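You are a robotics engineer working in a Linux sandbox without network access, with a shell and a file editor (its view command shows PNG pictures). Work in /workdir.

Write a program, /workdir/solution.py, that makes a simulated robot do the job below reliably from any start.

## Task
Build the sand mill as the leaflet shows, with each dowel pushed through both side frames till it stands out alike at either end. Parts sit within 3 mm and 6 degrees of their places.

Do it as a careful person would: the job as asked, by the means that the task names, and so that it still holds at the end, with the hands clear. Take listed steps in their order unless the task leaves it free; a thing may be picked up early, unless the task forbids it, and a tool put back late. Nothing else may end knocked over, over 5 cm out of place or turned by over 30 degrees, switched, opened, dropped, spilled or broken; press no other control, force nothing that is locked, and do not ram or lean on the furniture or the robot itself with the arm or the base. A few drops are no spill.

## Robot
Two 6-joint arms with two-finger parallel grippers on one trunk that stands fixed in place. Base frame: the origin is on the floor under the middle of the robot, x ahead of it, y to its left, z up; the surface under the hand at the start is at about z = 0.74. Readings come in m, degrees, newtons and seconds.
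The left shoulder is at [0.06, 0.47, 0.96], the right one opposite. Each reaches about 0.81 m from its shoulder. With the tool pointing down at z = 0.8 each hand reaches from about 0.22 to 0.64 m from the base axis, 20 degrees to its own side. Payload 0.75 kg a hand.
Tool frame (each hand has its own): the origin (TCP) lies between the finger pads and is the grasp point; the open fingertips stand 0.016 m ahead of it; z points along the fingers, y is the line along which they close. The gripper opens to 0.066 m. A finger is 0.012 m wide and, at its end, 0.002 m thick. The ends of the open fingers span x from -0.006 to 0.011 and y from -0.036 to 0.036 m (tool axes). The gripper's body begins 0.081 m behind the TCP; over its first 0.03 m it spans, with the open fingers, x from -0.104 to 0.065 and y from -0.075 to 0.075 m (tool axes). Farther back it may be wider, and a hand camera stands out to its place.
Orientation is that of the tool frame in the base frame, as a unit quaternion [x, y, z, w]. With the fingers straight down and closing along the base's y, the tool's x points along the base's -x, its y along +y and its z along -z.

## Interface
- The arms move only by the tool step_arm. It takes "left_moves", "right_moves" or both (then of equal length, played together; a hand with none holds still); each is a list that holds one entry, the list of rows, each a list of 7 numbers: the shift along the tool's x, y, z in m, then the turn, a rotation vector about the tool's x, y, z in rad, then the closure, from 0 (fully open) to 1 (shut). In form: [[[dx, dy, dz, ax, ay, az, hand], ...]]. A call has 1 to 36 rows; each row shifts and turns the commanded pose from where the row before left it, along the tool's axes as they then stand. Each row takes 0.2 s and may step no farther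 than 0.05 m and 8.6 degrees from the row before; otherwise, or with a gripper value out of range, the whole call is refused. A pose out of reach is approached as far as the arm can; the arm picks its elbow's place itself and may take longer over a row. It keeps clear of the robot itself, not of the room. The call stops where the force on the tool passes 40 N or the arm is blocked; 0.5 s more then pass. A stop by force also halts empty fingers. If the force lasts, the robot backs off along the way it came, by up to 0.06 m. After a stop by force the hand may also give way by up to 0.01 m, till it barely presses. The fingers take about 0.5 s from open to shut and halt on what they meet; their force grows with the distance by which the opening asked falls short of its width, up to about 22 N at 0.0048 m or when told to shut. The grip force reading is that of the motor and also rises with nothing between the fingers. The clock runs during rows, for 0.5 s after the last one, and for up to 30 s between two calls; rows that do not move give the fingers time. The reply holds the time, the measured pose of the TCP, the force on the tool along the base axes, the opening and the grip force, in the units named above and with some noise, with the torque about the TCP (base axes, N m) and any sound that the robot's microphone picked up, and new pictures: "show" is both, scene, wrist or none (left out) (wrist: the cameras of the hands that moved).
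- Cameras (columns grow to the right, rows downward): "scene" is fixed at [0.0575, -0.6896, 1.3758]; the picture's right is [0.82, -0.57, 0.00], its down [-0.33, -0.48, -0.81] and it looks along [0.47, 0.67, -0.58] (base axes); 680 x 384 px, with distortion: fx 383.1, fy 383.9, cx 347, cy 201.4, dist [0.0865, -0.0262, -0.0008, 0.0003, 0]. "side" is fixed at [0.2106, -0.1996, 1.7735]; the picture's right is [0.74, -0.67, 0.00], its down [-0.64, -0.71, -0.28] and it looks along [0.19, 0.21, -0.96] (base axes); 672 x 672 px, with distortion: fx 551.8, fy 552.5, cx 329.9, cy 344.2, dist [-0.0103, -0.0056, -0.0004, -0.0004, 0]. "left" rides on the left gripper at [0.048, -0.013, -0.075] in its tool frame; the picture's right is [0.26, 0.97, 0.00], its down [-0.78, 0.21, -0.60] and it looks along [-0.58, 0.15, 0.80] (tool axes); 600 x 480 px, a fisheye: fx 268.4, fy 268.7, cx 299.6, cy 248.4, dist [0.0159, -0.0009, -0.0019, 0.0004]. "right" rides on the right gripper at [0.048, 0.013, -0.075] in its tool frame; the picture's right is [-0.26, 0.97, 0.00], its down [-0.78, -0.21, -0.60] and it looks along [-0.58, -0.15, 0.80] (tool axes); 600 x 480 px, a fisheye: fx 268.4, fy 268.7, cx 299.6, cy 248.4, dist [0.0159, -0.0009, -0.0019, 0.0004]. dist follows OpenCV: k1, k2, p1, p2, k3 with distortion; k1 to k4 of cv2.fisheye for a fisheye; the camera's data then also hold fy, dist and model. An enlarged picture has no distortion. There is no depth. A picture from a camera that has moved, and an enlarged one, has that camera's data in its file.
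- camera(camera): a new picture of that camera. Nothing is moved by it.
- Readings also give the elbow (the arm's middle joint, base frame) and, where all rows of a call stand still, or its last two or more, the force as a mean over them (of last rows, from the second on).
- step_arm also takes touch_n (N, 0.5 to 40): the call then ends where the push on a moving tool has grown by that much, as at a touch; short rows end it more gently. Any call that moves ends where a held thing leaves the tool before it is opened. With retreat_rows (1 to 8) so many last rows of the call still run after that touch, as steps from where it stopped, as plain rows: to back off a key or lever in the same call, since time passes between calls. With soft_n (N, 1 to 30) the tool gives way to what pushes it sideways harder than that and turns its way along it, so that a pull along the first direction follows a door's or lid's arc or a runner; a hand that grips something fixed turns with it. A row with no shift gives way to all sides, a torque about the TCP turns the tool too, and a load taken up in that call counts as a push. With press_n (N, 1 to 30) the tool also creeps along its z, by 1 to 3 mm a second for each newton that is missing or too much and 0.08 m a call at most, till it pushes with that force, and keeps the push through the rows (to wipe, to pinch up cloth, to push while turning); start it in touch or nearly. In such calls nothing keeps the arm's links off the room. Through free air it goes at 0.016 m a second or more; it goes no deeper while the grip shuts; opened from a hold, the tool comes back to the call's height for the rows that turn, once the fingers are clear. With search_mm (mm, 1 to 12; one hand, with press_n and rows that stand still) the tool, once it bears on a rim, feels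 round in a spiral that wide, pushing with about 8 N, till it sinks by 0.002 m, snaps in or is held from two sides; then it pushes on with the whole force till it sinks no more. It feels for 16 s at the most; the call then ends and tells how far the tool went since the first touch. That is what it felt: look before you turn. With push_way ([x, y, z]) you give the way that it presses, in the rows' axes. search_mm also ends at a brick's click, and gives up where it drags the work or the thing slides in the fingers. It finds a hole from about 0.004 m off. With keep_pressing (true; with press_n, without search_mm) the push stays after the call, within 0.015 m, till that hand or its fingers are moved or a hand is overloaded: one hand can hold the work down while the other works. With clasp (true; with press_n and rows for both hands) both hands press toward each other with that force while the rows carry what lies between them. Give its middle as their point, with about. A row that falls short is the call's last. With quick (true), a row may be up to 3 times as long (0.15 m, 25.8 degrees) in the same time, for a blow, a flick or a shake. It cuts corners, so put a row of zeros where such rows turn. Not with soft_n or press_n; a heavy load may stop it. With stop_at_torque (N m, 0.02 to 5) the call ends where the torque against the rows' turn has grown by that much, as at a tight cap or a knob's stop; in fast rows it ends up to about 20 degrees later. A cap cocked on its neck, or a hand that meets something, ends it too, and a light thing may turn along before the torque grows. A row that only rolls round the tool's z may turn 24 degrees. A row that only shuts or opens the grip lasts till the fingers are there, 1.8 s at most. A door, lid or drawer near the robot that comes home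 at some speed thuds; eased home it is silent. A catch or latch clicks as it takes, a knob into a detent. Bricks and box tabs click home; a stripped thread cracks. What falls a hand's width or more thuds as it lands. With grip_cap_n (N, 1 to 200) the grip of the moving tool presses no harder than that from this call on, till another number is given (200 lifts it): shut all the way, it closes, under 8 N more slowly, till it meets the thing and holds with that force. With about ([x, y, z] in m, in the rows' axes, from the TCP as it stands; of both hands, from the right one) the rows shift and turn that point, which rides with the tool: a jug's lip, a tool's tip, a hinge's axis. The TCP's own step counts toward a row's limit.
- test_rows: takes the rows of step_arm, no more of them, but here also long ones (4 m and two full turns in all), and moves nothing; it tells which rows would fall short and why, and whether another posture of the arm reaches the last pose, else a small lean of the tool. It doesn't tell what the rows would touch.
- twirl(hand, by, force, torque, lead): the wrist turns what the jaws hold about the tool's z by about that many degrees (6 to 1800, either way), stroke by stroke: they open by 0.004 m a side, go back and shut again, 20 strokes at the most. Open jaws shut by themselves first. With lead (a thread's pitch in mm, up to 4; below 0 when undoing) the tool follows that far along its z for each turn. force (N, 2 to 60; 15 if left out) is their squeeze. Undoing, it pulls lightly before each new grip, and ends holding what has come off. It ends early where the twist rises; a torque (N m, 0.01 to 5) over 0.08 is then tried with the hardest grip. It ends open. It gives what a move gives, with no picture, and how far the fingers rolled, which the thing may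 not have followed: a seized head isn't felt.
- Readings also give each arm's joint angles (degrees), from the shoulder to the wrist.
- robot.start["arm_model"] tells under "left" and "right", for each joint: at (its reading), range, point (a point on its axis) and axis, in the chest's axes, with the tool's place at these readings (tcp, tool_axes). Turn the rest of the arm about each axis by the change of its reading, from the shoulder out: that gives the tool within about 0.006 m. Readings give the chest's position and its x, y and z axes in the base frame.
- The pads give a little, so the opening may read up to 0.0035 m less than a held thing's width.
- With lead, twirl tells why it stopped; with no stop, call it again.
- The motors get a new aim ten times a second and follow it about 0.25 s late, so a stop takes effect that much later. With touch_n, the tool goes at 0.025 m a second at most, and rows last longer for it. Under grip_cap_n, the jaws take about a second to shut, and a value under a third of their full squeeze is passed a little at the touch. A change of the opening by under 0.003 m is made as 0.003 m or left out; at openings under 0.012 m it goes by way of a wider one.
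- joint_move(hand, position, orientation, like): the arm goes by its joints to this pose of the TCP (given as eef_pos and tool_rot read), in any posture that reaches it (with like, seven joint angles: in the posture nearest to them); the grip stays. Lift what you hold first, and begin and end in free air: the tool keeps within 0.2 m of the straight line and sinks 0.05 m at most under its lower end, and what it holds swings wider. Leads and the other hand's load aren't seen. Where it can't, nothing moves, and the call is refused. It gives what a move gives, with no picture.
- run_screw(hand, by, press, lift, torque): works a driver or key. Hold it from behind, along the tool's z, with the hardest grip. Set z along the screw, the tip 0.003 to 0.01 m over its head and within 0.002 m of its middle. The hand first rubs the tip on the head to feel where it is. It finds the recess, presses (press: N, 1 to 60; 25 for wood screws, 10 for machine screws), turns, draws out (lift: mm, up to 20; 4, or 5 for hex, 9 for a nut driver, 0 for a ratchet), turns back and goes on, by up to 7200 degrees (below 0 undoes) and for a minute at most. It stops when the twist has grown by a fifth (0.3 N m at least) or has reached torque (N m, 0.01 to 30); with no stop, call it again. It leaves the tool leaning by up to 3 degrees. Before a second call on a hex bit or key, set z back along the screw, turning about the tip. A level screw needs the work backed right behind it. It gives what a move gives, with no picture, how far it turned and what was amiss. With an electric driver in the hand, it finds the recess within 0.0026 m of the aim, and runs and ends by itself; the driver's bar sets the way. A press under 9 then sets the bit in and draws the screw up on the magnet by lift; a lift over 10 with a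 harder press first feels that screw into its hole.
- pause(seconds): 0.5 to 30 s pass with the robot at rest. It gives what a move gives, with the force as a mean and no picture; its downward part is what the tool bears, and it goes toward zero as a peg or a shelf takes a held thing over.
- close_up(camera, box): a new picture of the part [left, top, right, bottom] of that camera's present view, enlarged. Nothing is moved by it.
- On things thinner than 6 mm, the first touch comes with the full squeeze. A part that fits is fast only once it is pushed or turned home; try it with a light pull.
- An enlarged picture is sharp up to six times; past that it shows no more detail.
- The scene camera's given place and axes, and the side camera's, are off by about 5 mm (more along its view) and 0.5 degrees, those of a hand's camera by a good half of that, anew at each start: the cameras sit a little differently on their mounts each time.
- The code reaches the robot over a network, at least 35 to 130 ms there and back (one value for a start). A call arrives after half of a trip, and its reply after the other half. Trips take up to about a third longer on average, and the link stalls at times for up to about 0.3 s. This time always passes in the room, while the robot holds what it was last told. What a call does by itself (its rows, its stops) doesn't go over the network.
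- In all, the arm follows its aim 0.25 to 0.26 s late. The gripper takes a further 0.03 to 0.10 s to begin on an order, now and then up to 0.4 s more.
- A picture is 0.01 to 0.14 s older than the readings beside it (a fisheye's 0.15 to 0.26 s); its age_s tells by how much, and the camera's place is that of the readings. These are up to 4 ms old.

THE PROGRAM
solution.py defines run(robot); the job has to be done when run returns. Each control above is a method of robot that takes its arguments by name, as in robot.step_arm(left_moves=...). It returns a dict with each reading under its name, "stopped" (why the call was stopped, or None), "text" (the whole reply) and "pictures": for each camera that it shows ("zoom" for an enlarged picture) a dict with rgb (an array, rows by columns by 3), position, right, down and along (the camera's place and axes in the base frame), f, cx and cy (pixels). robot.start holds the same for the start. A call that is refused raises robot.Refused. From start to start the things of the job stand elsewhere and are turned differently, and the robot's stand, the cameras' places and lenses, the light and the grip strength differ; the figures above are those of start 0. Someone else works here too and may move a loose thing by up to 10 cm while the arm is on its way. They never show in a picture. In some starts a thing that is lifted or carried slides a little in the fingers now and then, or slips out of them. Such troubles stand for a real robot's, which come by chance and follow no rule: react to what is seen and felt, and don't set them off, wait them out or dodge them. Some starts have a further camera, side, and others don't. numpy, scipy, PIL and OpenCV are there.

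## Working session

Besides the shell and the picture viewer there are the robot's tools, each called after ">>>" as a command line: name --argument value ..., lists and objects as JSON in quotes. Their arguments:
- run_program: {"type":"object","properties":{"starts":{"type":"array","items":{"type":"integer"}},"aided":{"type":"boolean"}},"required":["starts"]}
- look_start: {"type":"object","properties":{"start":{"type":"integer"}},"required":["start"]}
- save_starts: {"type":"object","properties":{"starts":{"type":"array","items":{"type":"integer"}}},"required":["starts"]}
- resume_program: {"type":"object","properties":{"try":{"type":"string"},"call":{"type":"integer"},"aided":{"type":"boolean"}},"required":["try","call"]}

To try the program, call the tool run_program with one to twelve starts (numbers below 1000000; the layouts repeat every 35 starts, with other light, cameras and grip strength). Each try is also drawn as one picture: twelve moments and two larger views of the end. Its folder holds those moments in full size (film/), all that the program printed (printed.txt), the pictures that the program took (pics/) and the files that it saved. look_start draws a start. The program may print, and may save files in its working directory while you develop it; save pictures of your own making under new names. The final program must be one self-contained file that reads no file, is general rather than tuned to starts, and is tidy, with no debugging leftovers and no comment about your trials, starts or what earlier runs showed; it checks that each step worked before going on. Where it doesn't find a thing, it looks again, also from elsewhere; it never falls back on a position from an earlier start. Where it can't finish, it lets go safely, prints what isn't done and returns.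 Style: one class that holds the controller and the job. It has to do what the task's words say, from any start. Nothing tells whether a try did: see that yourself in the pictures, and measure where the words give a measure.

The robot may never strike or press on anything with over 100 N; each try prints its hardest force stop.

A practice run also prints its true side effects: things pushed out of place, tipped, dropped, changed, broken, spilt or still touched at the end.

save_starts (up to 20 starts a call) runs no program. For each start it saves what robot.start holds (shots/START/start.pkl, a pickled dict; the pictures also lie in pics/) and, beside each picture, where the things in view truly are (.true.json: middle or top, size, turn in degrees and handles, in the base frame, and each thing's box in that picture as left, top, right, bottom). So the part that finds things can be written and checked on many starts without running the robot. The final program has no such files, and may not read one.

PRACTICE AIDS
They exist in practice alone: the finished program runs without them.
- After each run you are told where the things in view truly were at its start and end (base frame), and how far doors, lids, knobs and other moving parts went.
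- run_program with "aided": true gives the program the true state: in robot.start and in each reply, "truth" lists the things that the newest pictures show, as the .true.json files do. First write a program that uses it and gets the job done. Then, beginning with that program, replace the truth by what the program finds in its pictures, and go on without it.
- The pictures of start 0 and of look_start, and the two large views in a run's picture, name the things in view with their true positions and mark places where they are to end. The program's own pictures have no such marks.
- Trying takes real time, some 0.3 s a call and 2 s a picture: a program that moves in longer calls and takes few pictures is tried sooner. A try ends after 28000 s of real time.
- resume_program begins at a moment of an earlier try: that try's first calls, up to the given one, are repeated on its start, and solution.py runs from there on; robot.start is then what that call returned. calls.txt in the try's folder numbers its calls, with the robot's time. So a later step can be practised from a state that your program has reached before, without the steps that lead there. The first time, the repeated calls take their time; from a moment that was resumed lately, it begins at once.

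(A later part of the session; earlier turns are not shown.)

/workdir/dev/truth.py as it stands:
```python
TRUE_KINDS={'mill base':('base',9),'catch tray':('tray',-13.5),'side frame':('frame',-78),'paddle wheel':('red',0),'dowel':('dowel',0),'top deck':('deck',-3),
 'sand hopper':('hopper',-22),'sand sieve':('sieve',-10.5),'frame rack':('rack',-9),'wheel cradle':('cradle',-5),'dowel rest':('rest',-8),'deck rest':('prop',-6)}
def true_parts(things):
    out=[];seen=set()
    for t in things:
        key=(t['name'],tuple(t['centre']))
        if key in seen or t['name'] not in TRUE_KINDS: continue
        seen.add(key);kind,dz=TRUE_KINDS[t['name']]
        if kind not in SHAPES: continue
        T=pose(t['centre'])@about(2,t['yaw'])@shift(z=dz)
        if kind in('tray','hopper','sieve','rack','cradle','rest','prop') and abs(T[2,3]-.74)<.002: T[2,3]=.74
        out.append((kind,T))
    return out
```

```bash
cd /workdir && cat src/f_sight.py src/g_plan.py src/h_handle.py
```

```text
    # ------------------------------------------------------------ looking

    def arm_shapes(self, hand):
        """The fingers, the palm and the links of an arm, each with its pose."""
        stand = self.place(hand + " stand")
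        turns, elbow = chain(self.q[hand] + self.offsets[hand])[:2]
        return hand_shapes(hand, self.place(hand), self.opening[hand]) + [
            (LINK, stand @ pose(elbow, turns[2])), (LINK, stand @ pose(turn=turns[1]))]

    def screens(self, hand, camera, but=()):
        """All that may hide something from a hand's camera at that pose."""
        back, own = inv(camera), self.local[hand + " camera"]
        bodies = [(FINGERS[s]["solids"], inv(own) @ shift(y=s * self.opening[hand] / 2), 2 * MM) for s in (1, -1)]
        bodies += [(form["solids"], back @ T, 2 * MM) for form, T in self.arm_shapes(OTHER[hand])]
        return bodies + [(SHAPES[kind]["solids"], back @ self.place(name), 0.3 * MM)
                         for name, kind in self.kind.items() if name not in but]

    def develop(self, hand, picture):
        tone = tones(picture["rgb"])
        if hand not in self.table_tone:
            self.table_tone[hand] = table_tone(picture, tone, self.place(hand + " camera"))
        exposure = np.float32([0, 0, 0 if picture.get("model") == "fisheye" else 0.2])
        return dict(picture, hand=hand, tone=tone - self.table_tone[hand] + exposure)

    def slip(self, name, mm, degrees):
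        """The spread of a held part's motion between the pads, in its own axes."""
        change = adjoint(inv(self.local[name]) @ shift(3.5, 0, 11))
        return change @ spread(mm * np.array([1, 0.2, 1]), degrees * np.array([0.5, 1, 0.5])) @ change.T

    def jolt(self, name):
        """The spread of a part's pose after a slip or a knock."""
        if self.parent[name] in HANDS:
            return self.slip(name, 7, 10)
        if self.parent[name] is not None:
            return spread(2, 2)
        change = adjoint(pose(turn=self.place(name)[:3, :3].T))
        roll = np.r_[np.cross(Y, self.place(name)[2, :3]) * 0.028, Y] * 15 * DEG * (self.kind[name] in WHEELS)
        return change @ spread((6, 6, 0.3), (0.2, 0.2, 5)) @ change.T + np.outer(roll, roll)

    def match(self, picture, name):
        """Measures a part in a picture just taken. True if it is there, False if not, None if out of sight."""
        camera, form = picture["hand"] + " camera", SHAPES[self.kind[name]]
        guess, doubt = inv(self.place(camera)) @ self.place(name), self.doubt(name, camera) + MODEL_ERROR
        screens = self.screens(picture["hand"], self.place(camera), but=[name])
        found = self.last_fit = refit(picture, form, guess, doubt, self.jolt(name), screens)
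        if found is None:
            return None
        if found["share"] < 0.3 or found["surprise"] > 25:
            return False
        if found["jolted"]:
            self.loosen(name, self.jolt(name))
        sight, change = np.r_[inv(guess)[:3, 3] - found["middle"], 0, 0, 0], adjoint(pose(found["middle"]))
        error = change @ (spread(0.1, 0.1) + 0.003 ** 2 * np.outer(sight, sight)) @ change.T
        blur = np.linalg.inv(np.eye(6) + found["matrix"] @ error)
        vector = found["vector"] + found["matrix"] @ log(inv(guess) @ found["pose"])
        self.learn(self.rates(name, camera), blur @ found["matrix"], blur @ vector)
        return True

    def look(self, hand, *names, close=False, at=None):
        """Measures parts with a hand's camera, and tells for each what match does.
        Then it looks closer at each of them, or at all around one point."""
        for arm in HANDS:
            self.loosen(arm, spread(0.1, 0.03))
        whole = self.develop(hand, self.robot.camera(camera=hand)["pictures"][hand])
        seen = [self.match(whole, name) for name in names]
        found = [name for name, there in zip(names, seen) if there]
        for name in found if close else ():
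            self.look_closer(hand, apply(self.place(name), SHAPES[self.kind[name]]["points"]), [name])
        if at is not None and found:
            self.look_closer(hand, at + 0.03 * np.vstack([np.eye(3), -np.eye(3)]), found)
        return seen

    def look_closer(self, hand, points, names):
        """Measures parts in an enlarged picture of these points, unless they are large enough as they are."""
        lens, points = self.lens[hand], apply(inv(self.place(hand + " camera")), points)
        pixels = project(lens, points[in_view(lens, points)])
        if len(pixels) < 4 or np.ptp(pixels, axis=0).max() > 260:
            return
        half = max(np.ptp(pixels, axis=0).max() / 2 + 12, 60)
        middle = np.clip((pixels.min(0) + pixels.max(0)) / 2, half, np.array(lens["rgb"].shape[1::-1]) - half - 1)
        box = [int(v) for v in (*(middle - half), *(middle + half))]
        picture = self.develop(hand, self.robot.close_up(camera=hand, box=box)["pictures"]["zoom"])
        for name in names:
            self.match(picture, name)

    def insight(self, hand, tool, name):
        """How much a picture from that pose of the tool would tell about a part."""
        camera = tool @ self.local[hand + " camera"]
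        seen = marks(self.lens[hand], SHAPES[self.kind[name]], inv(camera) @ self.place(name),
                     self.screens(hand, camera, but=[name]), 200)
        if seen is None:
            return 0.0
        matrix = seen["rate"].T @ seen["rate"] / max(1, len(seen["rate"]) / 40)
        return 0.5 * np.linalg.slogdet(np.eye(6) + spread(1, 1) @ np.linalg.solve(np.eye(6) + matrix @ MODEL_ERROR, matrix))[1]

    def viewpoints(self, hand, focus, names, keep_clear=()):
        """Postures from which a hand's camera shows these parts well, the best first."""
        count = 1500
        azimuth, tilt, roll, distance = self.dice.uniform((-180, 10, -180, 180), (180, 85, 180, 280), (count, 4)).T
        eye = self.local[hand + " camera"][:3, 3] / MM
        tools = pose(focus) @ pointing(azimuth, tilt, roll) @ shift(0.15 * distance - eye[0], -eye[1], -distance - eye[2])
        tools[0] = self.place(hand)
        q = self.joints(hand, tools)
        cost = strain(q) + 0.3 * np.abs(q - self.q[hand]).max(1)
        some = np.argsort(cost)[:min(300, np.isfinite(cost).sum())]
        some = some[self.gaps(hand, q[some], self.obstacles(hand, more=keep_clear)) > CLEARANCE][:40]
        gain = [sum(self.insight(hand, tools[k], name) for name in names) for k in some]
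        return q[some[np.argsort(cost[some] - gain)]]

    # ------------------------------------------------------------ finding room

    def obstacles(self, hand=None, but=(), more=()):
        """Boxes around all that stands on the table and, for a hand, around the other arm and its load."""
        shapes = [(FURNITURE, np.eye(4)), *more] + (self.arm_shapes(OTHER[hand]) if hand else [])
        return boxes_of(shapes + [(SHAPES[kind], self.place(name)) for name, kind in self.kind.items() if name not in but
                                  and (self.parent[name] not in HANDS or self.parent[name] == OTHER.get(hand))])

    def gaps(self, hand, q, boxes, opening=None):
        """For each posture, how near the arm comes to the boxes: as it is now, or empty and opened so far."""
        balls, load = hand_balls(hand, self.opening[hand] if opening is None else opening), self.held(hand)
        if load and opening is None:
            points = apply(self.local[load], SHAPES[self.kind[load]]["points"])
            balls = np.vstack([balls, np.c_[points, np.zeros(len(points))]])
        _, elbow, wrist, T = chain(q + self.offsets[hand])
        forearm = elbow[..., None, :] + np.linspace(0, 0.85, 6)[:, None] * (wrist - elbow)[..., None, :]
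        points = apply(self.place(hand + " stand"), np.concatenate([apply(T, balls[:, :3]), forearm], -2))
        return (box_gaps(points, boxes) - np.r_[balls[:, 3], [0.04] * 6]).min(-1)

    def route(self, hand, goal):
        """Postures to go by, so that the arm keeps its distance all the way; None if none are found."""
        boxes, ends = self.obstacles(hand), np.array([self.q[hand], goal])
        tools, room = self.tool(hand, ends), self.gaps(hand, ends, boxes)
        near = [shift(z=up) @ tools @ shift(z=-back) for up, back in ((40, 0), (90, 0), (150, 0), (0, 50), (50, 70))]
        mixed = ends[0] + self.dice.choice([0, 0.5, 1], (60, 1)) * (ends[1] - ends[0])
        mixed[:, 1] -= self.dice.uniform(5, 50, 60) * DEG
        mixed[15:] += self.dice.normal(0, 1, (45, 6)) * [20, 5, 15, 15, 15, 30] * DEG
        nodes = np.vstack([self.joints(hand, np.concatenate(near)), mixed, self.parked(hand)])
        nodes = nodes[np.isfinite(strain(nodes))]
        nodes = np.vstack([ends, nodes[self.gaps(hand, nodes, boxes) > min(CLEARANCE, room.min() + 8 * MM)]])
        costs = (np.abs(nodes - nodes[:, None]) * [3, 3, 2, 1, 1, 1]).max(-1) + 0.5
        checked = set()
        for _ in range(300):
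            lengths, before = dijkstra(costs, indices=1, return_predecessors=True)
            if np.isinf(lengths[0]):
                break
            stops = [0]
            while stops[-1] != 1:
                stops.append(before[stops[-1]])
            for a, b in zip(stops, stops[1:]):
                if (a, b) not in checked:
                    path = between(nodes[a], nodes[b], int(costs[a, b] * 12))
                    apart = norm((self.tool(hand, path)[:, None] - tools)[..., :3, :] @ [0.05, 0.05, 0.05, 1])
                    if (self.gaps(hand, path, boxes) < (room - 2 * MM + 0.15 * apart).min(1).clip(max=CLEARANCE)).any():
                        costs[a, b] = costs[b, a] = np.inf
                        break
                    checked.add((a, b))
            else:
                return nodes[stops[1:]]
        return None

    def parked(self, hand):
        return np.array([15 * SIDE[hand], -45, 115, 0, 75, 0]) * DEG

    def efforts(self, hand, tools, widths, extra, boxes, away):
        """The cost of working at each tool pose: with open fingers from behind, and laden along `away`."""
        backs = tools @ shift(z=-np.array([0, 20, 60]).reshape((3,) + (1,) * (tools.ndim - 2)))
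        q = self.joints(hand, np.concatenate([backs, (pose(backing(tools, away)) @ tools)[None]]))
        cost = strain(q).mean(0) + extra + 0.6 * (1 + tools[..., 2, 2])
        cost[~(np.abs(q - q[0]).max((0, -1)) < 40 * DEG) | (backs[2, ..., 2, 3] < TABLE_TOP + 0.02)] = np.inf
        cost[cost > np.sort(cost, None)[:1500][-1]] = np.inf
        widths = np.broadcast_to(widths, cost.shape)
        for width in np.unique(widths[np.isfinite(cost)]):
            some = np.isfinite(cost) & (widths == width)
            gap = self.gaps(hand, q[:3, some], boxes, min(width + SLACK, FULL_OPENING)).min(0)
            cost[some] += np.where(gap > 0.5 * MM, 2 * np.maximum(1 - gap / (6 * MM), 0) ** 2, np.inf)
        return cost

    def worth(self, name, targets, away, hands=HANDS, extra=0):
        """For each hand and hold, the cost of putting the part at the best of these targets."""
        kind = self.kind[name]
        holds, boxes = HOLDS[kind], self.obstacles(but=[name])
        tools = targets[:, None, None] @ symmetries(kind)[:, None] @ holds["tool"]
        extra = np.reshape(extra, (-1, 1, 1)) + holds["cost"]
        return {hand: self.efforts(hand, tools, holds["width"], extra + (0 if hand in hands else np.inf), boxes, away)
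                .min((0, 1)) for hand in HANDS}

    def passes(self, kind, giver, tool, width, value):
        """The cost of each hold (symmetry by hold) for the hand that takes over from one at that tool pose."""
        holds, boxes = HOLDS[kind], boxes_of(hand_shapes(giver, tool, width + SLACK))
        tools = symmetries(kind, 15)[:, None] @ holds["tool"]
        cost = np.zeros(tools.shape[:2]) + value + holds["cost"]
        for j in np.flatnonzero(np.isfinite(value)):
            balls = hand_balls(OTHER[giver], min(holds["width"][j] + SLACK, FULL_OPENING))
            gap = (box_gaps(apply(tools[:, j], balls[:, :3]), boxes) - balls[:, 3]).min(-1)
            cost[:, j] += np.where(gap > 12 * MM, 4 + 2 * np.maximum(1 - gap / 0.05, 0), np.inf)
        return cost

    def with_passes(self, kind, value, rounds):
        """The worth of each hold if the part may be passed from hand to hand first."""
        holds = HOLDS[kind]
        for _ in range(rounds):
            value = {hand: np.minimum(value[hand], [self.passes(kind, hand, tool, width, value[OTHER[hand]]).min()
                                                    for tool, width in zip(holds["tool"], holds["width"])])
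                     for hand in HANDS}
        return value

    def best_grasp(self, name, value, hands):
        """The cost, the hand, the hold and the tool's pose (in the part's axes), and how far that is askew."""
        kind = self.kind[name]
        holds, boxes = HOLDS[kind], self.obstacles()
        best = (np.inf, None, None, None, None)
        for skew in range(0, 37, 6):
            if best[0] < skew / 3 + min(value[hand].min() for hand in hands):
                break
            reaches = holds["width"] / 2 * np.sin(skew * DEG) < 16.5 - holds["pad"][:, 2] / MM
            penalty = np.where(reaches, skew / 3, np.inf)
            askew = pose(holds["pad"]) @ about(0, sorted({skew, -skew}))[:, None] @ pose(-holds["pad"])
            grasps = (symmetries(kind)[:, None] @ holds["tool"])[:, None] @ askew
            for hand in hands:
                cost = self.efforts(hand, self.place(name) @ grasps, holds["width"], value[hand] + penalty, boxes, LIFT * Z)
                i, k, j = np.unravel_index(cost.argmin(), cost.shape)
                if cost[i, k, j] < best[0]:
                    best = (cost[i, k, j], hand, j, grasps[i, k, j], askew[k, j])
        return best

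    # ------------------------------------------------------------ handling parts

    def go(self, hand, goal, make_way=True):
        """Moves an arm through free air to a posture. The other arm steps aside if it has to."""
        stops = self.route(hand, goal)
        if stops is None and make_way:
            self.go(OTHER[hand], self.parked(OTHER[hand]), False)
            stops = self.route(hand, goal)
        if stops is None:
            raise Setback(f"the {hand} arm finds no way")
        for stop in stops:
            self.follow(hand, between(self.q[hand], stop, 16)[1:])

    def clear_for(self, hand, tools, opening):
        """Parks the other arm if it is near these poses of the tool."""
        other = OTHER[hand]
        if self.gaps(hand, self.joints(hand, tools), boxes_of(self.arm_shapes(other)), opening).min() < 1.5 * CLEARANCE:
            self.go(other, self.parked(other))

    def watch(self, hand, focus, names, keep_clear=()):
        """Brings an empty hand to where it sees these parts well."""
        if self.closure[hand]:
            self.set_opening(hand, FULL_OPENING)
        for q in self.viewpoints(hand, focus, names, keep_clear)[:4]:
            if np.allclose(q, self.q[hand], atol=DEG):
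                return
            if self.route(hand, q) is not None:
                return self.go(hand, q)
        raise Setback(f"the {hand} hand finds no view of the {names[0]}")

    def grip(self, hand, name, hold, grasp, askew=np.eye(4)):
        """Goes to a part, looking at it on the way in, and shuts the fingers on it."""
        width = HOLDS[self.kind[name]]["width"][hold]
        opening = min(width + SLACK, FULL_OPENING)
        back = self.joints(hand, self.place(name) @ grasp @ shift(z=-60))
        wide = self.gaps(hand, back, self.obstacles(hand), FULL_OPENING) > 8 * MM
        self.set_opening(hand, FULL_OPENING if wide else opening)
        self.go(hand, back, self.parent[name] not in HANDS)
        if not self.look(hand, name, close=True)[0]:
            raise Setback(f"the {name} isn't where it was")
        self.set_opening(hand, opening)
        self.line(hand, self.place(name) @ grasp @ shift(z=-20), 0.5)
        if self.look(hand, name)[0] is False:
            raise Setback(f"the {name} isn't where it was")
        self.trim(hand, self.place(name) @ grasp, 1.5)
        self.set_opening(hand, 0, 4)
        if not width - 5 < self.opening[hand] < width + 3:
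            raise Setback(f"the fingers missed the {name}")
        self.attach(name, hand)
        square = grasp @ inv(askew)
        self.local[name] = exp(log(self.local[name] @ square) * [1, 0, 1, 0, 1, 0]) @ inv(square)
        self.loosen(name, spread(1, 1.5))

    def check_hold(self, hand, mm=1.0, degrees=1.5):
        """Measures anew how the part lies in the fingers."""
        name = self.held(hand)
        self.loosen(name, self.slip(name, mm, degrees))
        if self.look(hand, name)[0] is False:
            raise Setback(f"the {name} has slipped")

    def pick(self, hand, name, hold, grasp, askew):
        self.clear_for(hand, self.place(name) @ grasp @ shift(z=[0, -60]), FULL_OPENING)
        self.grip(hand, name, hold, grasp, askew)
        height = self.place(name)[2, 3] + LIFT
        for _ in range(2):
            if self.place(name)[2, 3] < height - 7 * MM:
                self.line(hand, pose((height - self.place(name)[2, 3]) * Z) @ self.place(hand), 0.2, False)
                self.check_hold(hand, 2, 3)

    def let_go(self, hand, parent, back=50, steady=None):
        """Opens the fingers and draws them back. Loose between them, a part is first steadied at that pose."""
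        name, width = self.held(hand), self.opening[hand] + 1
        tool = None if steady is None else self.bring(hand, steady)
        self.attach(name, parent)
        if steady is not None:
            self.set_opening(hand, width + 3.5)
            self.trim(hand, pose(2 * MM * Z) @ tool, 1.0, 0.1)
            self.local[name] = inv(self.place(parent)) @ steady
        self.set_opening(hand, width + SLACK, 3)
        self.line(hand, self.place(hand) @ shift(z=-back), 0.4)
        self.loosen(name, spread(0.7, 1))

    def hand_over(self, giver, hold, value):
        """Passes a part to the other hand, in the air before the robot. Gives that hand's hold."""
        name, taker = self.held(giver), OTHER[giver]
        holds = HOLDS[self.kind[name]]
        cost = self.passes(self.kind[name], giver, inv(self.local[name]), holds["width"][hold], value[taker])
        best = np.argsort(cost, None)[:min(24, np.isfinite(cost).sum())]
        turns, takes = np.unravel_index(best, cost.shape)
        grasps = symmetries(self.kind[name], 15)[turns] @ holds["tool"][takes]
        places = pose(self.dice.uniform((0.3, -0.08, 0.98), (0.45, 0.08, 1.1), (1500, 3)),
                      Rotation.random(1500, self.dice).as_matrix())
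        giving = self.joints(giver, places @ inv(self.local[name]) @ shift(z=[[0], [-50]]))
        places, giving = (v[..., np.isfinite(strain(giving)).all(0), :, :] for v in (places, giving[..., None]))
        giving = giving[..., 0]
        taking = self.joints(taker, places[:, None] @ grasps @ shift(z=[[[0]], [[-60]]]))
        total = (strain(giving).mean(0) + 0.3 * np.abs(giving[0] - self.q[giver]).max(1))[:, None] + strain(taking).mean(0)
        total += cost.ravel()[best] + 0.2 * np.nan_to_num(np.abs(taking[0] - self.parked(taker)).max(-1))
        total += np.where(np.abs(taking[0] - taking[1]).max(-1) < 30 * DEG, 0, np.inf)
        for k, g in zip(*np.unravel_index(np.argsort(total, None)[:min(40, np.isfinite(total).sum())], total.shape)):
            if (self.gaps(giver, giving[:, k], self.obstacles(but=[name])).min() > CLEARANCE
                    and self.gaps(taker, taking[:, k, g], self.obstacles(but=[name]), FULL_OPENING).min() > CLEARANCE):
                break
        else:
            raise Setback(f"the {name} can't be passed on")
        self.clear_for(giver, self.tool(giver, giving[:, k]), None)
        self.go(giver, giving[0, k])
        self.check_hold(giver)
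        self.grip(taker, name, takes[g], grasps[g])
        self.set_opening(giver, self.opening[giver] + SLACK + 1, 3)
        self.line(giver, self.place(giver) @ shift(z=-50), 0.4)
        self.check_hold(taker, 2, 4)
        return takes[g]

    def fetch(self, name, value):
        """Gets a part into a hand in one of the holds that are worth most. Gives the hand."""
        kind, free = self.kind[name], [hand for hand in HANDS if not self.held(hand)]
        ahead = self.with_passes(kind, value, 2 * (len(free) - 1))
        cost, hand, hold, grasp, askew = self.best_grasp(name, ahead, free)
        if np.isinf(cost):
            raise Setback(f"the {name} is out of reach")
        self.pick(hand, name, hold, grasp, askew)
        for rounds in (1, 0):
            if value[hand][hold] > ahead[hand][hold]:
                ahead = self.with_passes(kind, value, rounds)
                hand, hold = OTHER[hand], self.hand_over(hand, hold, ahead)
        return hand

    def move(self, name, spots, costs=0):
        """Sets a part down on the table, at the handiest of these poses."""
        hand = self.fetch(name, self.worth(name, spots, LIFT * Z, extra=costs))
        goals = spots[:, None] @ symmetries(self.kind[name])
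        cost = self.efforts(hand, self.bring(hand, goals), self.opening[hand] + 1, np.reshape(costs, (-1, 1)),
                            self.obstacles(but=[name]), LIFT * Z)
        if np.isinf(cost.min()):
            raise Setback(f"there is no room to set the {name} down")
        goal = goals[np.unravel_index(cost.argmin(), cost.shape)]
        tools = self.bring(hand, shift(z=[0, 35]) @ goal)
        self.clear_for(hand, tools, None)
        self.go(hand, self.joints(hand, tools[1]))
        self.check_hold(hand)
        self.line(hand, self.bring(hand, shift(z=7) @ goal), 0.3)
        self.line(hand, self.bring(hand, shift(z=-1) @ goal), 0.1, False)
        self.let_go(hand, None)
        self.loosen(name, self.jolt(name) / 4)
        if self.look(hand, name, close=True)[0] is False:
            raise Setback(f"the {name} didn't stay where it was put")
```

```bash
cd /workdir && cat src/i_job.py dev/x_job.py dev/harness.py
```

```text
    # ------------------------------------------------------------ the job

    def across_frames(self, x, z):
        """The pose midway between the frames at a place of their outline, its y leading through both."""
        a, b = (apply(self.place(name), np.array([x, 0, z]) * MM) for name in self.frames)
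        base = self.place("base")[:3, :3]
        y = unit(a - b) * np.sign((a - b) @ base[:, 1])
        ahead = unit(np.cross(y, base[:, 2]))
        return pose((a + b) / 2, np.column_stack([ahead, y, np.cross(ahead, y)]))

    def turn_costs(self, hand, goal, away):
        """The turns that leave the held part as it is, and how hard it is to set it in each."""
        name = self.held(hand)
        turns = symmetries(self.kind[name], 5)
        cost = self.efforts(hand, goal @ turns @ inv(self.local[name]), self.opening[hand] + 1, 0,
                            self.obstacles(but=[name]), away)
        if np.isinf(cost.min()):
            raise Setback(f"the {name} lies badly in the fingers")
        order = np.argsort(cost)[:np.isfinite(cost).sum()]
        return turns[order], cost[order]

    def offset(self, name, goal, way):
        """How far the part's leading end is beside its line into the goal, and how far it has to go."""
        points = SHAPES[self.kind[name]]["points"]
        ahead = points @ goal[:3, :3].T @ way
        points = points[ahead > ahead.max() - 13 * MM]
        rest = apply(goal, points) - apply(self.place(name), points)
        return norm(rest - np.outer(rest @ way, way)).max() / MM, (rest @ way).max() / MM

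    def bring(self, hand, goal):
        """The pose of the tool at which the held part is at the goal."""
        return goal @ inv(self.local[self.held(hand)])

    def jostled(self, mm=0.7, lean=0.3):
        """Allows for the mill having given way to a touch: it slides, and its frames lean in their slots."""
        self.loosen("base", spread((mm, mm, 0.05), (0.03, 0.03, 0.4 * mm)))
        together, coupled = np.zeros(len(self.cover)), self.parent["deck"] == "base"
        for name in self.kind:
            if self.parent[name] == "base" and name != "tray":
                motion = np.r_[0, 0, 0, X] if name in self.frames else np.r_[-Y * self.local[name][2, 3], 0, 0, 0]
                together[self.block[name]] = own = adjoint(inv(self.local[name])) @ motion * lean * DEG
                self.loosen(name, spread(0.1, 0.05) + np.outer(own, own) * (0.02 if coupled else 0.5))
        self.cover += np.outer(together, together)

    def line_up(self, hand, goal, way, distance, mates, mouth=None):
        """Brings the held part in line with the goal, that many millimetres before it, as both cameras see it."""
        name = self.held(hand)
        for _ in range(4):
            self.line(hand, self.bring(hand, pose(-distance * MM * way) @ goal()), 0.3)
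            self.loosen(name, self.slip(name, 0.5, 1))
            before = self.offset(name, goal(), way)[0]
            if not any([self.look(eye, *mates, name, at=mouth)[-1] for eye in (OTHER[hand], hand)]):
                raise Setback(f"the {name} has slipped")
            say('   lined up',before,self.offset(name, goal(), way))
            if self.offset(name, goal(), way)[0] < 1.5:
                return

    def lower(self, hand, goal, depth):
        """Lowers the held part to the goal; False if it is stopped. Around the mouth, which lies so many
        millimetres above the goal, it advances in small steps, and it enters only in line."""
        name, stalls, waits = self.held(hand), 0, 0
        aside, left = self.offset(name, goal(), -Z)
        least = left
        while left > 1.2 and stalls < 3:
            wait = depth - 1 < left < depth + 6 and aside > 1.0 and waits < 6
            step = max(0, left - 14, min(left - 3, depth + 3) if left > depth - 4 else 0)
            to_go = max(left, depth + 2) if wait else step - 2 * stalls
            self.line(hand, self.bring(hand, shift(z=to_go) @ goal()), 0.12, to_go > depth - 2 and not stalls)
            aside, left = self.offset(name, goal(), -Z)
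            waits, stalls, least = waits + wait, 0 if wait or least - left > 1 else stalls + 1, min(least, left)
            say('   lower %.1f -> %.1f aside %.1f'%(to_go,left,aside),self.reply[hand+'_ft_force'])
        return left < 3

    def feed(self, hand, goal, mates, end):
        """Pushes the held dowel on, a little at a time, till it has `end` millimetres to go. The hand only leads
        the dowel's rear end. Where it gets no farther, it circles as it goes, and so does a wheel in the other hand."""
        name, other, way = self.held(hand), OTHER[hand], goal()[:3, 1]
        wheel, turn = self.held(other), (inv(goal()) @ self.place(hand))[:3, :3]

        def to_go():
            return (goal() - self.place(name))[:3, 3] @ way / MM

        stalls = 0
        while to_go() > end:
            if stalls > 7:
                raise Setback(f"the {name} doesn't go through")
            before, radius = to_go(), (0, 1.2, 1.8, 0)[stalls % 4]
            if stalls % 4 == 3:
                self.line_up(hand, goal, way, before + 5, mates)
            hold = shift(y=-40) @ pose(turn=turn) @ pose(-apply(self.local[name], -0.04 * Y))
            for _ in range(3):
                if to_go() < end - 1:
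                    break
                if radius:
                    share = np.linspace(0, 1, 9)[1:]
                    x, z = radius * np.array([np.sin(7 * share), np.cos(7 * share)])
                    paths = {hand: goal() @ shift(x, 3 * share - to_go(), z) @ hold}
                    if wheel:
                        middle = (goal() - self.place(wheel))[:3, 3]
                        paths[other] = pose(middle - middle @ way * way) @ shift(z=2 * x * (1 - share)) @ self.place(other)
                    self.play(paths)
                else:
                    self.line(hand, goal() @ shift(y=3.5 - to_go()) @ hold, 0.12, False)
                say('   feed r%.1f'%radius,mmdeg(inv(goal())@self.place(name)@shift(y=-40))+[0,40,0,0,0,0],self.reply[hand+'_ft_force'],self.reply[other+'_ft_force'])
            self.jostled(1, 2)
            self.loosen(name, self.slip(name, 0.5, 2))
            for eye in (other, hand):
                self.look(eye, *mates, name)
            say('   FED',mmdeg(inv(goal())@self.place(name)),'lean',[round(self.lean(f),1) for f in self.frames],'base',mmdeg(self.place('base'))[[0,1,5]])
            stalls = stalls + 1 if to_go() > before - 3 else 0

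    def seat(self, name, target, depth, mates, parent, force=4):
        """Sets a part straight down into its place, which it enters by that many millimetres."""
        away = (depth + 20) * MM * Z
        hand = self.fetch(name, self.worth(name, target()[None], away))
        turn = self.turn_costs(hand, target(), away)[0][0]
        tools = self.bring(hand, shift(z=[0, depth + 20]) @ target() @ turn)
        self.clear_for(hand, tools, None)
        self.go(hand, self.joints(hand, tools[1]))
        self.check_hold(hand)
        self.watch(OTHER[hand], apply(target(), SHAPES[self.kind[name]]["points"].mean(0) / 2), [name, *mates],
                   hand_shapes(hand, tools[0], self.opening[hand] + SLACK))
        self.look(OTHER[hand], *mates, name, close=True)
        for _ in range(3):
            self.line_up(hand, lambda: target() @ turn, -Z, depth + 6, mates)
            if self.lower(hand, lambda: target() @ turn, depth):
                self.press(hand, -force * Z)
            self.jostled()
            self.loosen(name, self.slip(name, 2, 1.5))
            for eye in (hand, OTHER[hand]):
                self.look(eye, *mates, name)
            if self.offset(name, target() @ turn, -Z)[1] < 3:
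                break
            self.line(hand, shift(z=8) @ self.place(hand), 0.15, False)
        else:
            raise Setback(f"the {name} didn't go in")
        self.let_go(hand, parent, steady=target() @ turn if name in self.frames else None)
        self.fitted[name] = target
        self.jostled(0.7, 1.5)
        self.look(OTHER[hand], *mates, name, close=True)
        if all(frame in self.fitted for frame in self.frames):
            self.settle()

    def first_hold(self, name, target, away, hands):
        value = self.worth(name, target[None], away, hands)
        return {hand: np.where(np.arange(len(value[hand])) == 0, value[hand], np.inf) for hand in HANDS}

    def axle(self, wheel, dowel, hole, holder):
        """Holds a wheel between the frames and pushes a dowel through all three."""
        def target():
            return self.across_frames(*HOLES[hole])

        pusher, along = OTHER[holder], 0.11 * target()[:3, 1]
        self.fetch(dowel, self.first_hold(dowel, target(), along, [pusher]))
        self.fetch(wheel, self.first_hold(wheel, target(), 0.06 * Z, [holder]))
        rolls, roll_costs = self.turn_costs(pusher, target(), along)
        pushing = self.joints(pusher, self.bring(pusher, target() @ rolls @ shift(y=-30)))
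        best = (np.inf,)
        for turn, cost in zip(*self.turn_costs(holder, target(), 0.06 * Z)):
            shapes = [s for tool in self.bring(holder, shift(z=[0, 40]) @ target() @ turn) for s in hand_shapes(holder, tool, 52)]
            gap = self.gaps(pusher, pushing, boxes_of(shapes), 11)
            total = cost + roll_costs + 3 * np.maximum(1 - gap / 0.04, 0) ** 2
            if total.min() < best[0]:
                best = (total.min(), turn, rolls[total.argmin()], gap[total.argmin()])
        _, turn, roll, gap = best
        say('   pair',best[0],gap)
        self.go(pusher, self.joints(pusher, self.bring(pusher, target() @ roll @ shift(y=-110))))
        self.check_hold(pusher)
        self.go(holder, self.joints(holder, self.bring(holder, shift(z=60) @ target() @ turn)))
        self.check_hold(holder)
        self.look(holder, "base", *self.frames)
        way = (target() @ roll)[:3, 1]
        self.line_up(holder, lambda: target() @ turn, -Z, 46, self.frames)
        self.lower(holder, lambda: shift(z=26) @ target() @ turn, 14)
        self.line(pusher, self.bring(pusher, target() @ roll @ shift(y=-88)), 0.3)
        self.loosen(wheel, self.slip(wheel, 1, 2))
        for eye in (pusher, holder):
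            self.look(eye, *self.frames, wheel, at=self.place(wheel)[:3, 3])
        if not self.lower(holder, lambda: target() @ turn, 40):
            raise Setback(f"the {wheel} wheel didn't go in")
        for _ in range(2):
            self.loosen(wheel, self.slip(wheel, 0.2, 1))
            self.look(holder, *self.frames, wheel)
            self.trim(holder, self.bring(holder, target() @ turn), 0.7)
        for hand in HANDS:
            self.limit_grip(hand, 4)
        self.line_up(pusher, lambda: target() @ roll, way, 80, self.frames, target()[:3, 3] - 0.028 * way)
        self.feed(pusher, lambda: target() @ roll, ["base", *self.frames], 50)
        self.let_go(holder, "base", 70)
        self.limit_grip(holder, 200)
        self.loosen(wheel, spread((1, 2, 1), (1, 15, 1)))
        self.fitted[wheel] = target
        self.push_home(pusher, target, roll, ["base", *self.frames])

    def push_home(self, hand, target, roll, mates):
        """Pushes a dowel on till its tip is through the far frame, and lets go of it."""
        name = self.held(hand)
        self.feed(hand, lambda: target() @ roll, mates, END)
        status(self)
        self.let_go(hand, "base", 25)
        self.limit_grip(hand, 200)
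        self.fitted[name] = target
        self.jostled(0.7, 2)
        self.loosen(name, spread((0.3, 1.5, 0.3), 0.5))
        self.settle()

    def lean(self, frame):
        return (inv(self.place("base")) @ self.place(frame))[1, 2] / DEG

    def off_centre(self, dowel):
        return (inv(self.fitted[dowel]()) @ self.place(dowel))[1, 3] / MM

    def vagueness(self, name):
        """How far, in millimetres, a fitted part's ends may be from where they are thought to be in the mill."""
        kind = self.kind[name]
        scale = np.repeat([1, norm(SHAPES[kind]["points"]).max()], 3)
        if HOLDS[kind]["axis"] is not None:
            scale[3 + HOLDS[kind]["axis"]] = 0
        return np.sqrt((np.diag(self.doubt(name, "base")) * scale ** 2).max()) / MM

    def examine(self, *names):
        """Measures fitted parts against the base, from new places as long as one of them is in doubt."""
        for hand in HANDS:
            self.look(hand, "base", *names)
        for hand in HANDS * 2 + (None,):
            vague = [name for name in names if self.vagueness(name) > 0.8]
            say('   vague',[(n,round(self.vagueness(n),2)) for n in names])
            if not vague:
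                return
            if hand is None:
                raise Setback(f"the {vague[0]} isn't where it was put")
            self.watch(hand, apply(self.place("base"), 0.07 * Z), ["base", *vague])
            self.look(hand, "base", *names, close=True)

    def nudge(self, dowel):
        """Pushes a dowel by its end, with shut fingertips, till it stands out alike. Gripped, it would bind."""
        sign = -np.sign(self.off_centre(dowel))
        way, turns = sign * self.fitted[dowel]()[:3, 1], symmetries("dowel")
        poses = turns[(self.fitted[dowel]() @ turns)[:, :3, 1] @ way > 0] @ FINGERTIP
        start = pose(-abs(self.off_centre(dowel)) * MM * way) @ self.fitted[dowel]()
        cost = {hand: self.efforts(hand, start @ poses, -SLACK, 0, self.obstacles(but=[dowel]), 0.025 * way)
                for hand in HANDS}
        hand = min(HANDS, key=lambda h: cost[h].min())
        if np.isinf(cost[hand].min()):
            raise Setback(f"the end of the {dowel} is out of reach")
        tip = poses[cost[hand].argmin()]

        def tool(to_go):
            return pose(-to_go * MM * way) @ self.fitted[dowel]() @ tip

        left = -sign * self.off_centre(dowel)
        self.clear_for(hand, np.array([tool(left + 25), tool(0)]), 0)
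        self.set_opening(hand, 0)
        self.go(hand, self.joints(hand, tool(left + 22)))
        self.watch(OTHER[hand], self.place(dowel)[:3, 3], [dowel, *self.frames], hand_shapes(hand, tool(0), 0))
        for eye in (OTHER[hand], hand):
            self.look(eye, "base", *self.frames, dowel)
        self.trim(hand, tool(-sign * self.off_centre(dowel) + 4), 1.0)
        for _ in range(10):
            left = -sign * self.off_centre(dowel)
            say('   nudge left',left,mmdeg(inv(tool(left))@self.place(hand)))
            if left < 0.8:
                break
            self.line(hand, tool(max(left - 10, 0)), 0.1, False)
            pushed = max((self.place(hand) - tool(left))[:3, 3] @ way, 0)
            self.local[dowel] = inv(self.place("base")) @ pose(pushed * way) @ self.place(dowel)
            self.jostled(0.4, min(2.5, 0.5 + 400 * pushed))
            self.loosen(dowel, spread((0.2, 1.5, 0.2), 0.2))
            self.look(OTHER[hand], "base", *self.frames, dowel)
        self.line(hand, tool(22), 0.3)
        self.jostled(0.3, 2)

    def straighten(self, names):
        """Takes hold of the handiest of these parts of the leaning mill, and stands it upright."""
        plans = {name: self.best_grasp(name, dict.fromkeys(HANDS, 0), HANDS) for name in names}
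        name = min(names, key=lambda n: plans[n][0])
        cost, hand, hold, grasp, askew = plans[name]
        if np.isinf(cost):
            raise Setback(f"the leaning {name} is out of reach")
        self.clear_for(hand, self.place(name) @ grasp @ shift(z=[0, -60]), FULL_OPENING)
        self.grip(hand, name, hold, grasp, askew)
        upright = self.place("base") @ shift(z=140) if name == "deck" else self.fitted[name]()
        self.let_go(hand, "base", steady=upright @ about(2, 180 * ((inv(upright) @ self.place(name))[0, 0] < 0)))
        self.jostled(0.7, 2.5)

    def settle(self):
        """Sees to it that the frames stand upright and the dowels stand out alike."""
        dowels = [name for name in self.fitted if self.kind[name] == "dowel"]
        for _ in range(10):
            self.examine(*(name for name in self.fitted if self.kind[name] in ("frame", "deck", "dowel")))
            status(self)
            leaning = [name for name in self.frames if abs(self.lean(name)) > 1.3]
            worst = max(dowels, key=lambda name: abs(self.off_centre(name)), default=None)
            uneven = np.ptp([self.lean(name) for name in self.frames]) > 1.5
            if worst and abs(self.off_centre(worst)) > (6 if uneven and leaning else 1.6):
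                self.nudge(worst)
            elif leaning:
                self.straighten(["deck"] if "deck" in self.fitted else leaning)
            else:
                return
        raise Setback("the mill doesn't come straight")

    def pin(self, dowel, hole):
        """Pushes a dowel through the tabs above the deck."""
        def target():
            return self.across_frames(*HOLES[hole])

        along = 0.11 * target()[:3, 1]
        hand = self.fetch(dowel, self.first_hold(dowel, target(), along, HANDS))
        roll = self.turn_costs(hand, target(), along)[0][0]
        tools = self.bring(hand, target() @ roll @ shift(y=[0, -50, -100]))
        self.clear_for(hand, tools, None)
        self.go(hand, self.joints(hand, tools[2]))
        self.check_hold(hand)
        self.watch(OTHER[hand], apply(target() @ roll, -0.03 * Y), [dowel, "deck", *self.frames],
                   [s for tool in tools for s in hand_shapes(hand, tool, 24)])
        self.look(OTHER[hand], "deck", *self.frames, dowel, close=True)
        way = (target() @ roll)[:3, 1]
        self.limit_grip(hand, 4)
        self.line_up(hand, lambda: target() @ roll, way, 80, ["deck", *self.frames], target()[:3, 3] - 0.028 * way)
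        self.push_home(hand, target, roll, ["base", "deck", *self.frames])
exec(open('/workdir/dev/harness.py').read())
END=3
def run(robot):
    m,tag=begin(robot)
    def init():
        truth_init(m)
        for h in HANDS: m.go(h,m.parked(h))
        for h in HANDS:
            m.watch(h,m.place('base')[:3,3],['base']);m.look(h,'base',close=True);m.go(h,m.parked(h))
        m.frames=['frame 1','frame 2']
    def wheels():
        for n in('red 1','red 2'):
            h='right';m.watch(h,m.place(n)[:3,3],[n]);p=m.develop(h,m.robot.camera(camera=h)['pictures'][h]);R=[]
            for k in('red','yellow'):
                for a in(0,15,30):
                    f=fit(p,SHAPES[k],inv(m.place(h+' camera'))@m.place(n)@about(1,a),spread(2,(1,8,1)));R.append((f['share'],k,a,f['pose']))
            _,k,a,T=max(R,key=lambda r:r[0]);del m.kind[n];m.add(k,None,m.place(h+' camera')@T,spread(2,3),k);m.look(h,k,close=True)
    B=lambda T:(lambda:m.place('base')@T)
    if start_number()%35!=3:
        return steps(m,tag,[('init',init),('base',lambda:m.move('base',shift(420,-30,758)@about(2,[0,180])))])
    steps(m,tag,[('init',init),('wheels',wheels),
      ('yellow',lambda:m.move('yellow',shift(560,-175,768)@about(2,np.arange(0,180,20)))),
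      ('f1',lambda:m.seat('frame 2',B(shift(y=25)),11,['base'],'base')),
      ('f2',lambda:m.seat('frame 1',B(shift(y=-25)),11,['base'],'base')),
      ('a1',lambda:m.axle('yellow','dowel 1','low axle','right')),
      ('a2',lambda:m.axle('red','dowel 2','high axle','right')),
      ('deck',lambda:m.seat('deck',lambda:m.across_frames(0,140),27,m.frames,'base')),
      ('p1',lambda:m.pin('dowel 3','low pin')),
      ('p2',lambda:m.pin('dowel 4','high pin')),
      ('hopper',lambda:m.seat('hopper',lambda:m.place('deck')@shift(-14,0,-6),12,['deck'],'deck')),
      ('sieve',lambda:m.seat('sieve',lambda:m.place('hopper')@shift(z=37),7,['deck','hopper'],'hopper')),
      ])
import pickle, os, sys, time, json, traceback
sys.path[:0]=['/workdir','/workdir/dev']
exec(open('/workdir/dev/truth.py').read())
np.set_printoptions(precision=2,suppress=True,linewidth=200)
def mmdeg(T): return np.round(log(T)/np.r_[[MM]*3,[DEG]*3],1)
class Spy:
    def __init__(s,r): s.r=r;s.start=r.start;s.Refused=r.Refused;s.n=0;s.pic=0;s.t=0;s.truth=[]
    known=[]
    def dog(s,truth):
        for x in truth:
            same=[y for y in s.known if y['name']==x['name']];d=[np.abs(np.subtract(x['centre'],y['centre'])).max() for y in same]
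            if x['name'] in('leaflet',) or x['centre'][2]>0.95 or (d and min(d)<0.0025): continue
            if WATCH and d and min(d)<0.02: s.known.remove(same[int(np.argmin(d))]);say('  MOVED',x['name'],same[int(np.argmin(d))]['centre'],'->',x['centre'],x.get('tilt'))
            s.known.append(x)
    def __getattr__(s,k):
        f=getattr(s.r,k)
        def g(**a):
            s.n+=1;out=f(**a);s.t=out.get('t',s.t)
            if out.get('pictures'): s.pic+=1;s.truth=out.get('truth',[])
            if k=='step_arm' and WATCH: s.dog(s.r.camera(camera='scene').get('truth') or [])
            else: s.dog(out.get('truth') or [])
            if k in('step_arm','joint_move'):
                extra=[l for l in out['text'].split('\n') if not l.startswith(('t:','left_','right_','chest','truth','left joints','right joints')) and l.strip()]
                if extra or out['stopped']: say('  TEXT',out['stopped'],' | '.join(extra)[:300])
            return out
        return g
WATCH=os.path.exists('/workdir/tmp/watch')
LOG=open('log.txt','w');SPY=None;MATCHES=[]
def say(*a):
    print(f'[{SPY.n} {SPY.t:.0f}s]',*a,file=LOG,flush=True)
def wrap(name,after=None):
    f=getattr(SandMill,name)
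    def g(self,*a,**k):
        say(name,*[x for x in a if isinstance(x,(str,int,np.integer,list))and len(str(x))<60]);t=time.process_time()
        out=f(self,*a,**k)
        if after: after(self,out,*a,**k)
        return out
    setattr(SandMill,name,g)
def state(self,out,hand,*a,**k):
    say('   ->',hand,'tcp',self.place(hand)[:3,3]/MM,'open %.1f'%self.opening[hand],'F',self.reply[hand+'_ft_force'],'grip',self.reply[hand+'_finger_force'])
for _n in('go','watch','pick','check_hold','let_go','hand_over','fetch','line_up','push_home','nudge','straighten','settle','examine','move','seat','axle','pin'): wrap(_n)
for _n in('grip','press','limit_grip'): wrap(_n,state)
_trim=SandMill.trim
def trim(self,hand,T,*a,**k):
    d=mmdeg(inv(T)@self.place(hand));_trim(self,hand,T,*a,**k);say('  trim',hand,d,'->',mmdeg(inv(T)@self.place(hand)))
SandMill.trim=trim
_match=SandMill.match
def match(self,picture,name):
    cam=picture['hand']+' camera';guess=inv(self.place(cam))@self.place(name);doubt=self.doubt(name,cam)+MODEL_ERROR
    screens=self.screens(picture['hand'],self.place(cam),but=[name])
    jolt=self.jolt(name);out=_match(self,picture,name);f=self.last_fit
    key=(SPY.pic,)
    if not os.path.exists(f'p{SPY.pic}.pkl'): pickle.dump({k:v for k,v in picture.items() if k!='tone'}|{'table':self.table_tone[picture['hand']]},open(f'p{SPY.pic}.pkl','wb'))
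    MATCHES.append(dict(pic=SPY.pic,name=name,kind=self.kind[name],guess=guess,doubt=doubt,jolt=jolt,out=out,pose=f and f['pose'],
        screens=[(next(k for k,v in FORMS.items() if v['solids'] is s),T,m) for s,T,m in screens]))
    say(f"  m{len(MATCHES)-1} p{SPY.pic} {picture['hand'][0]}{'' if picture.get('model')=='fisheye' else 'z'} {name}: {out}",*([f"{'WIDE' if f.get('jolted') else ''} sh {f['share']:.2f}/{f['weakest']:.2f} n {f['count']} sur {f.get('surprise',0):.0f}",mmdeg(inv(guess)@f['pose'])] if f else []))
    return out
SandMill.match=match
FORMS=dict(SHAPES,f1=FINGERS[1],f2=FINGERS[-1],pl=PALMS['left'],pr=PALMS['right'],link=LINK)
SERVO=[]
_send=SandMill.send
def send(self,aims,**k):
    before=dict(self.q);_send(self,aims,**k)
    for h,p in aims.items(): SERVO.append(dict(n=SPY.n,hand=h,q0=before[h],q1=self.q[h],aims=backward(p),load=self.held(h),by=[f.name for f in traceback.extract_stack() if f.name in('trim','line','go','press','set_opening','send','play')][0]))
SandMill.send=send
def save(m,tag):
    pickle.dump(({k:v for k,v in m.__dict__.items() if k not in('robot','last_fit','fitted')},SPY.n,tag),open(f'state_{tag}.pkl','wb'));print('saved',tag,'call',SPY.n,'t',SPY.t);say('SAVED',tag)
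def start_number(): return int(os.getcwd().split('start')[-1].split('_')[0])
def begin(robot):
    global SPY
    SPY=Spy(robot);SPY.dog(robot.start.get('truth') or [])
    if robot.start['t']>0:
        d,SPY.n,tag=pickle.load(open(open('/workdir/tmp/resume.txt').read().strip(),'rb'))
        m=SandMill.__new__(SandMill);m.__dict__.update(d);m.robot=SPY;m.take(robot.start)
        return m,tag
    return SandMill(SPY),None
def steps(m,tag,todo):
    names=[n for n,_ in todo]
    try:
        for n,f in todo[names.index(tag)+1 if tag else 0:]:
            f();save(m,n)
    except Exception as e:
        print('FAILED',repr(e));say(traceback.format_exc())
    pickle.dump(MATCHES,open('matches.pkl','wb'));pickle.dump(SERVO,open('servo.pkl','wb'))
def truth_init(m):
    import tools_layout
    d=os.getcwd();os.chdir('/workdir');P=true_parts(tools_layout.things(int(d.split('start')[-1].split('_')[0])%35));os.chdir(d);n={}
    for kind,T in P:
        n[kind]=n.get(kind,0)+1
        m.add(kind+(f' {n[kind]}' if kind in('frame','dowel','red') else ''),None,T,spread((1,1,.3),(.3,.3,1)),kind)

def status(m):
    B=inv(m.place('base'));out=[]
    for n,k in m.kind.items():
        if m.carried_by(m.parent[n],'base'):
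            T=B@m.place(n);out.append(f"{n} {np.round(T[:3,3]/MM,1)}"+(f" lean {-np.degrees(T[1,2]):.1f}" if k=='frame' else ''))
    say('STATUS',*out)
    t=m.robot.camera(camera='scene').get('truth') or [];b=[x for x in t if x['name']=='mill base']
    if b:
        Bt=inv(pose(b[0]['centre'])@about(2,b[0]['yaw'])@shift(z=9))
        say('TRUTH',*[f"{x['name'][-5:]} {np.round(apply(Bt,x['centre'])/MM)}"+(f" t{x['tilt']}" if 'frame' in x['name'] else '') for x in t if x is not b[0] and 'tray' not in x['name'] and np.abs(apply(Bt,x['centre'])[:2]).max()<.08])
```

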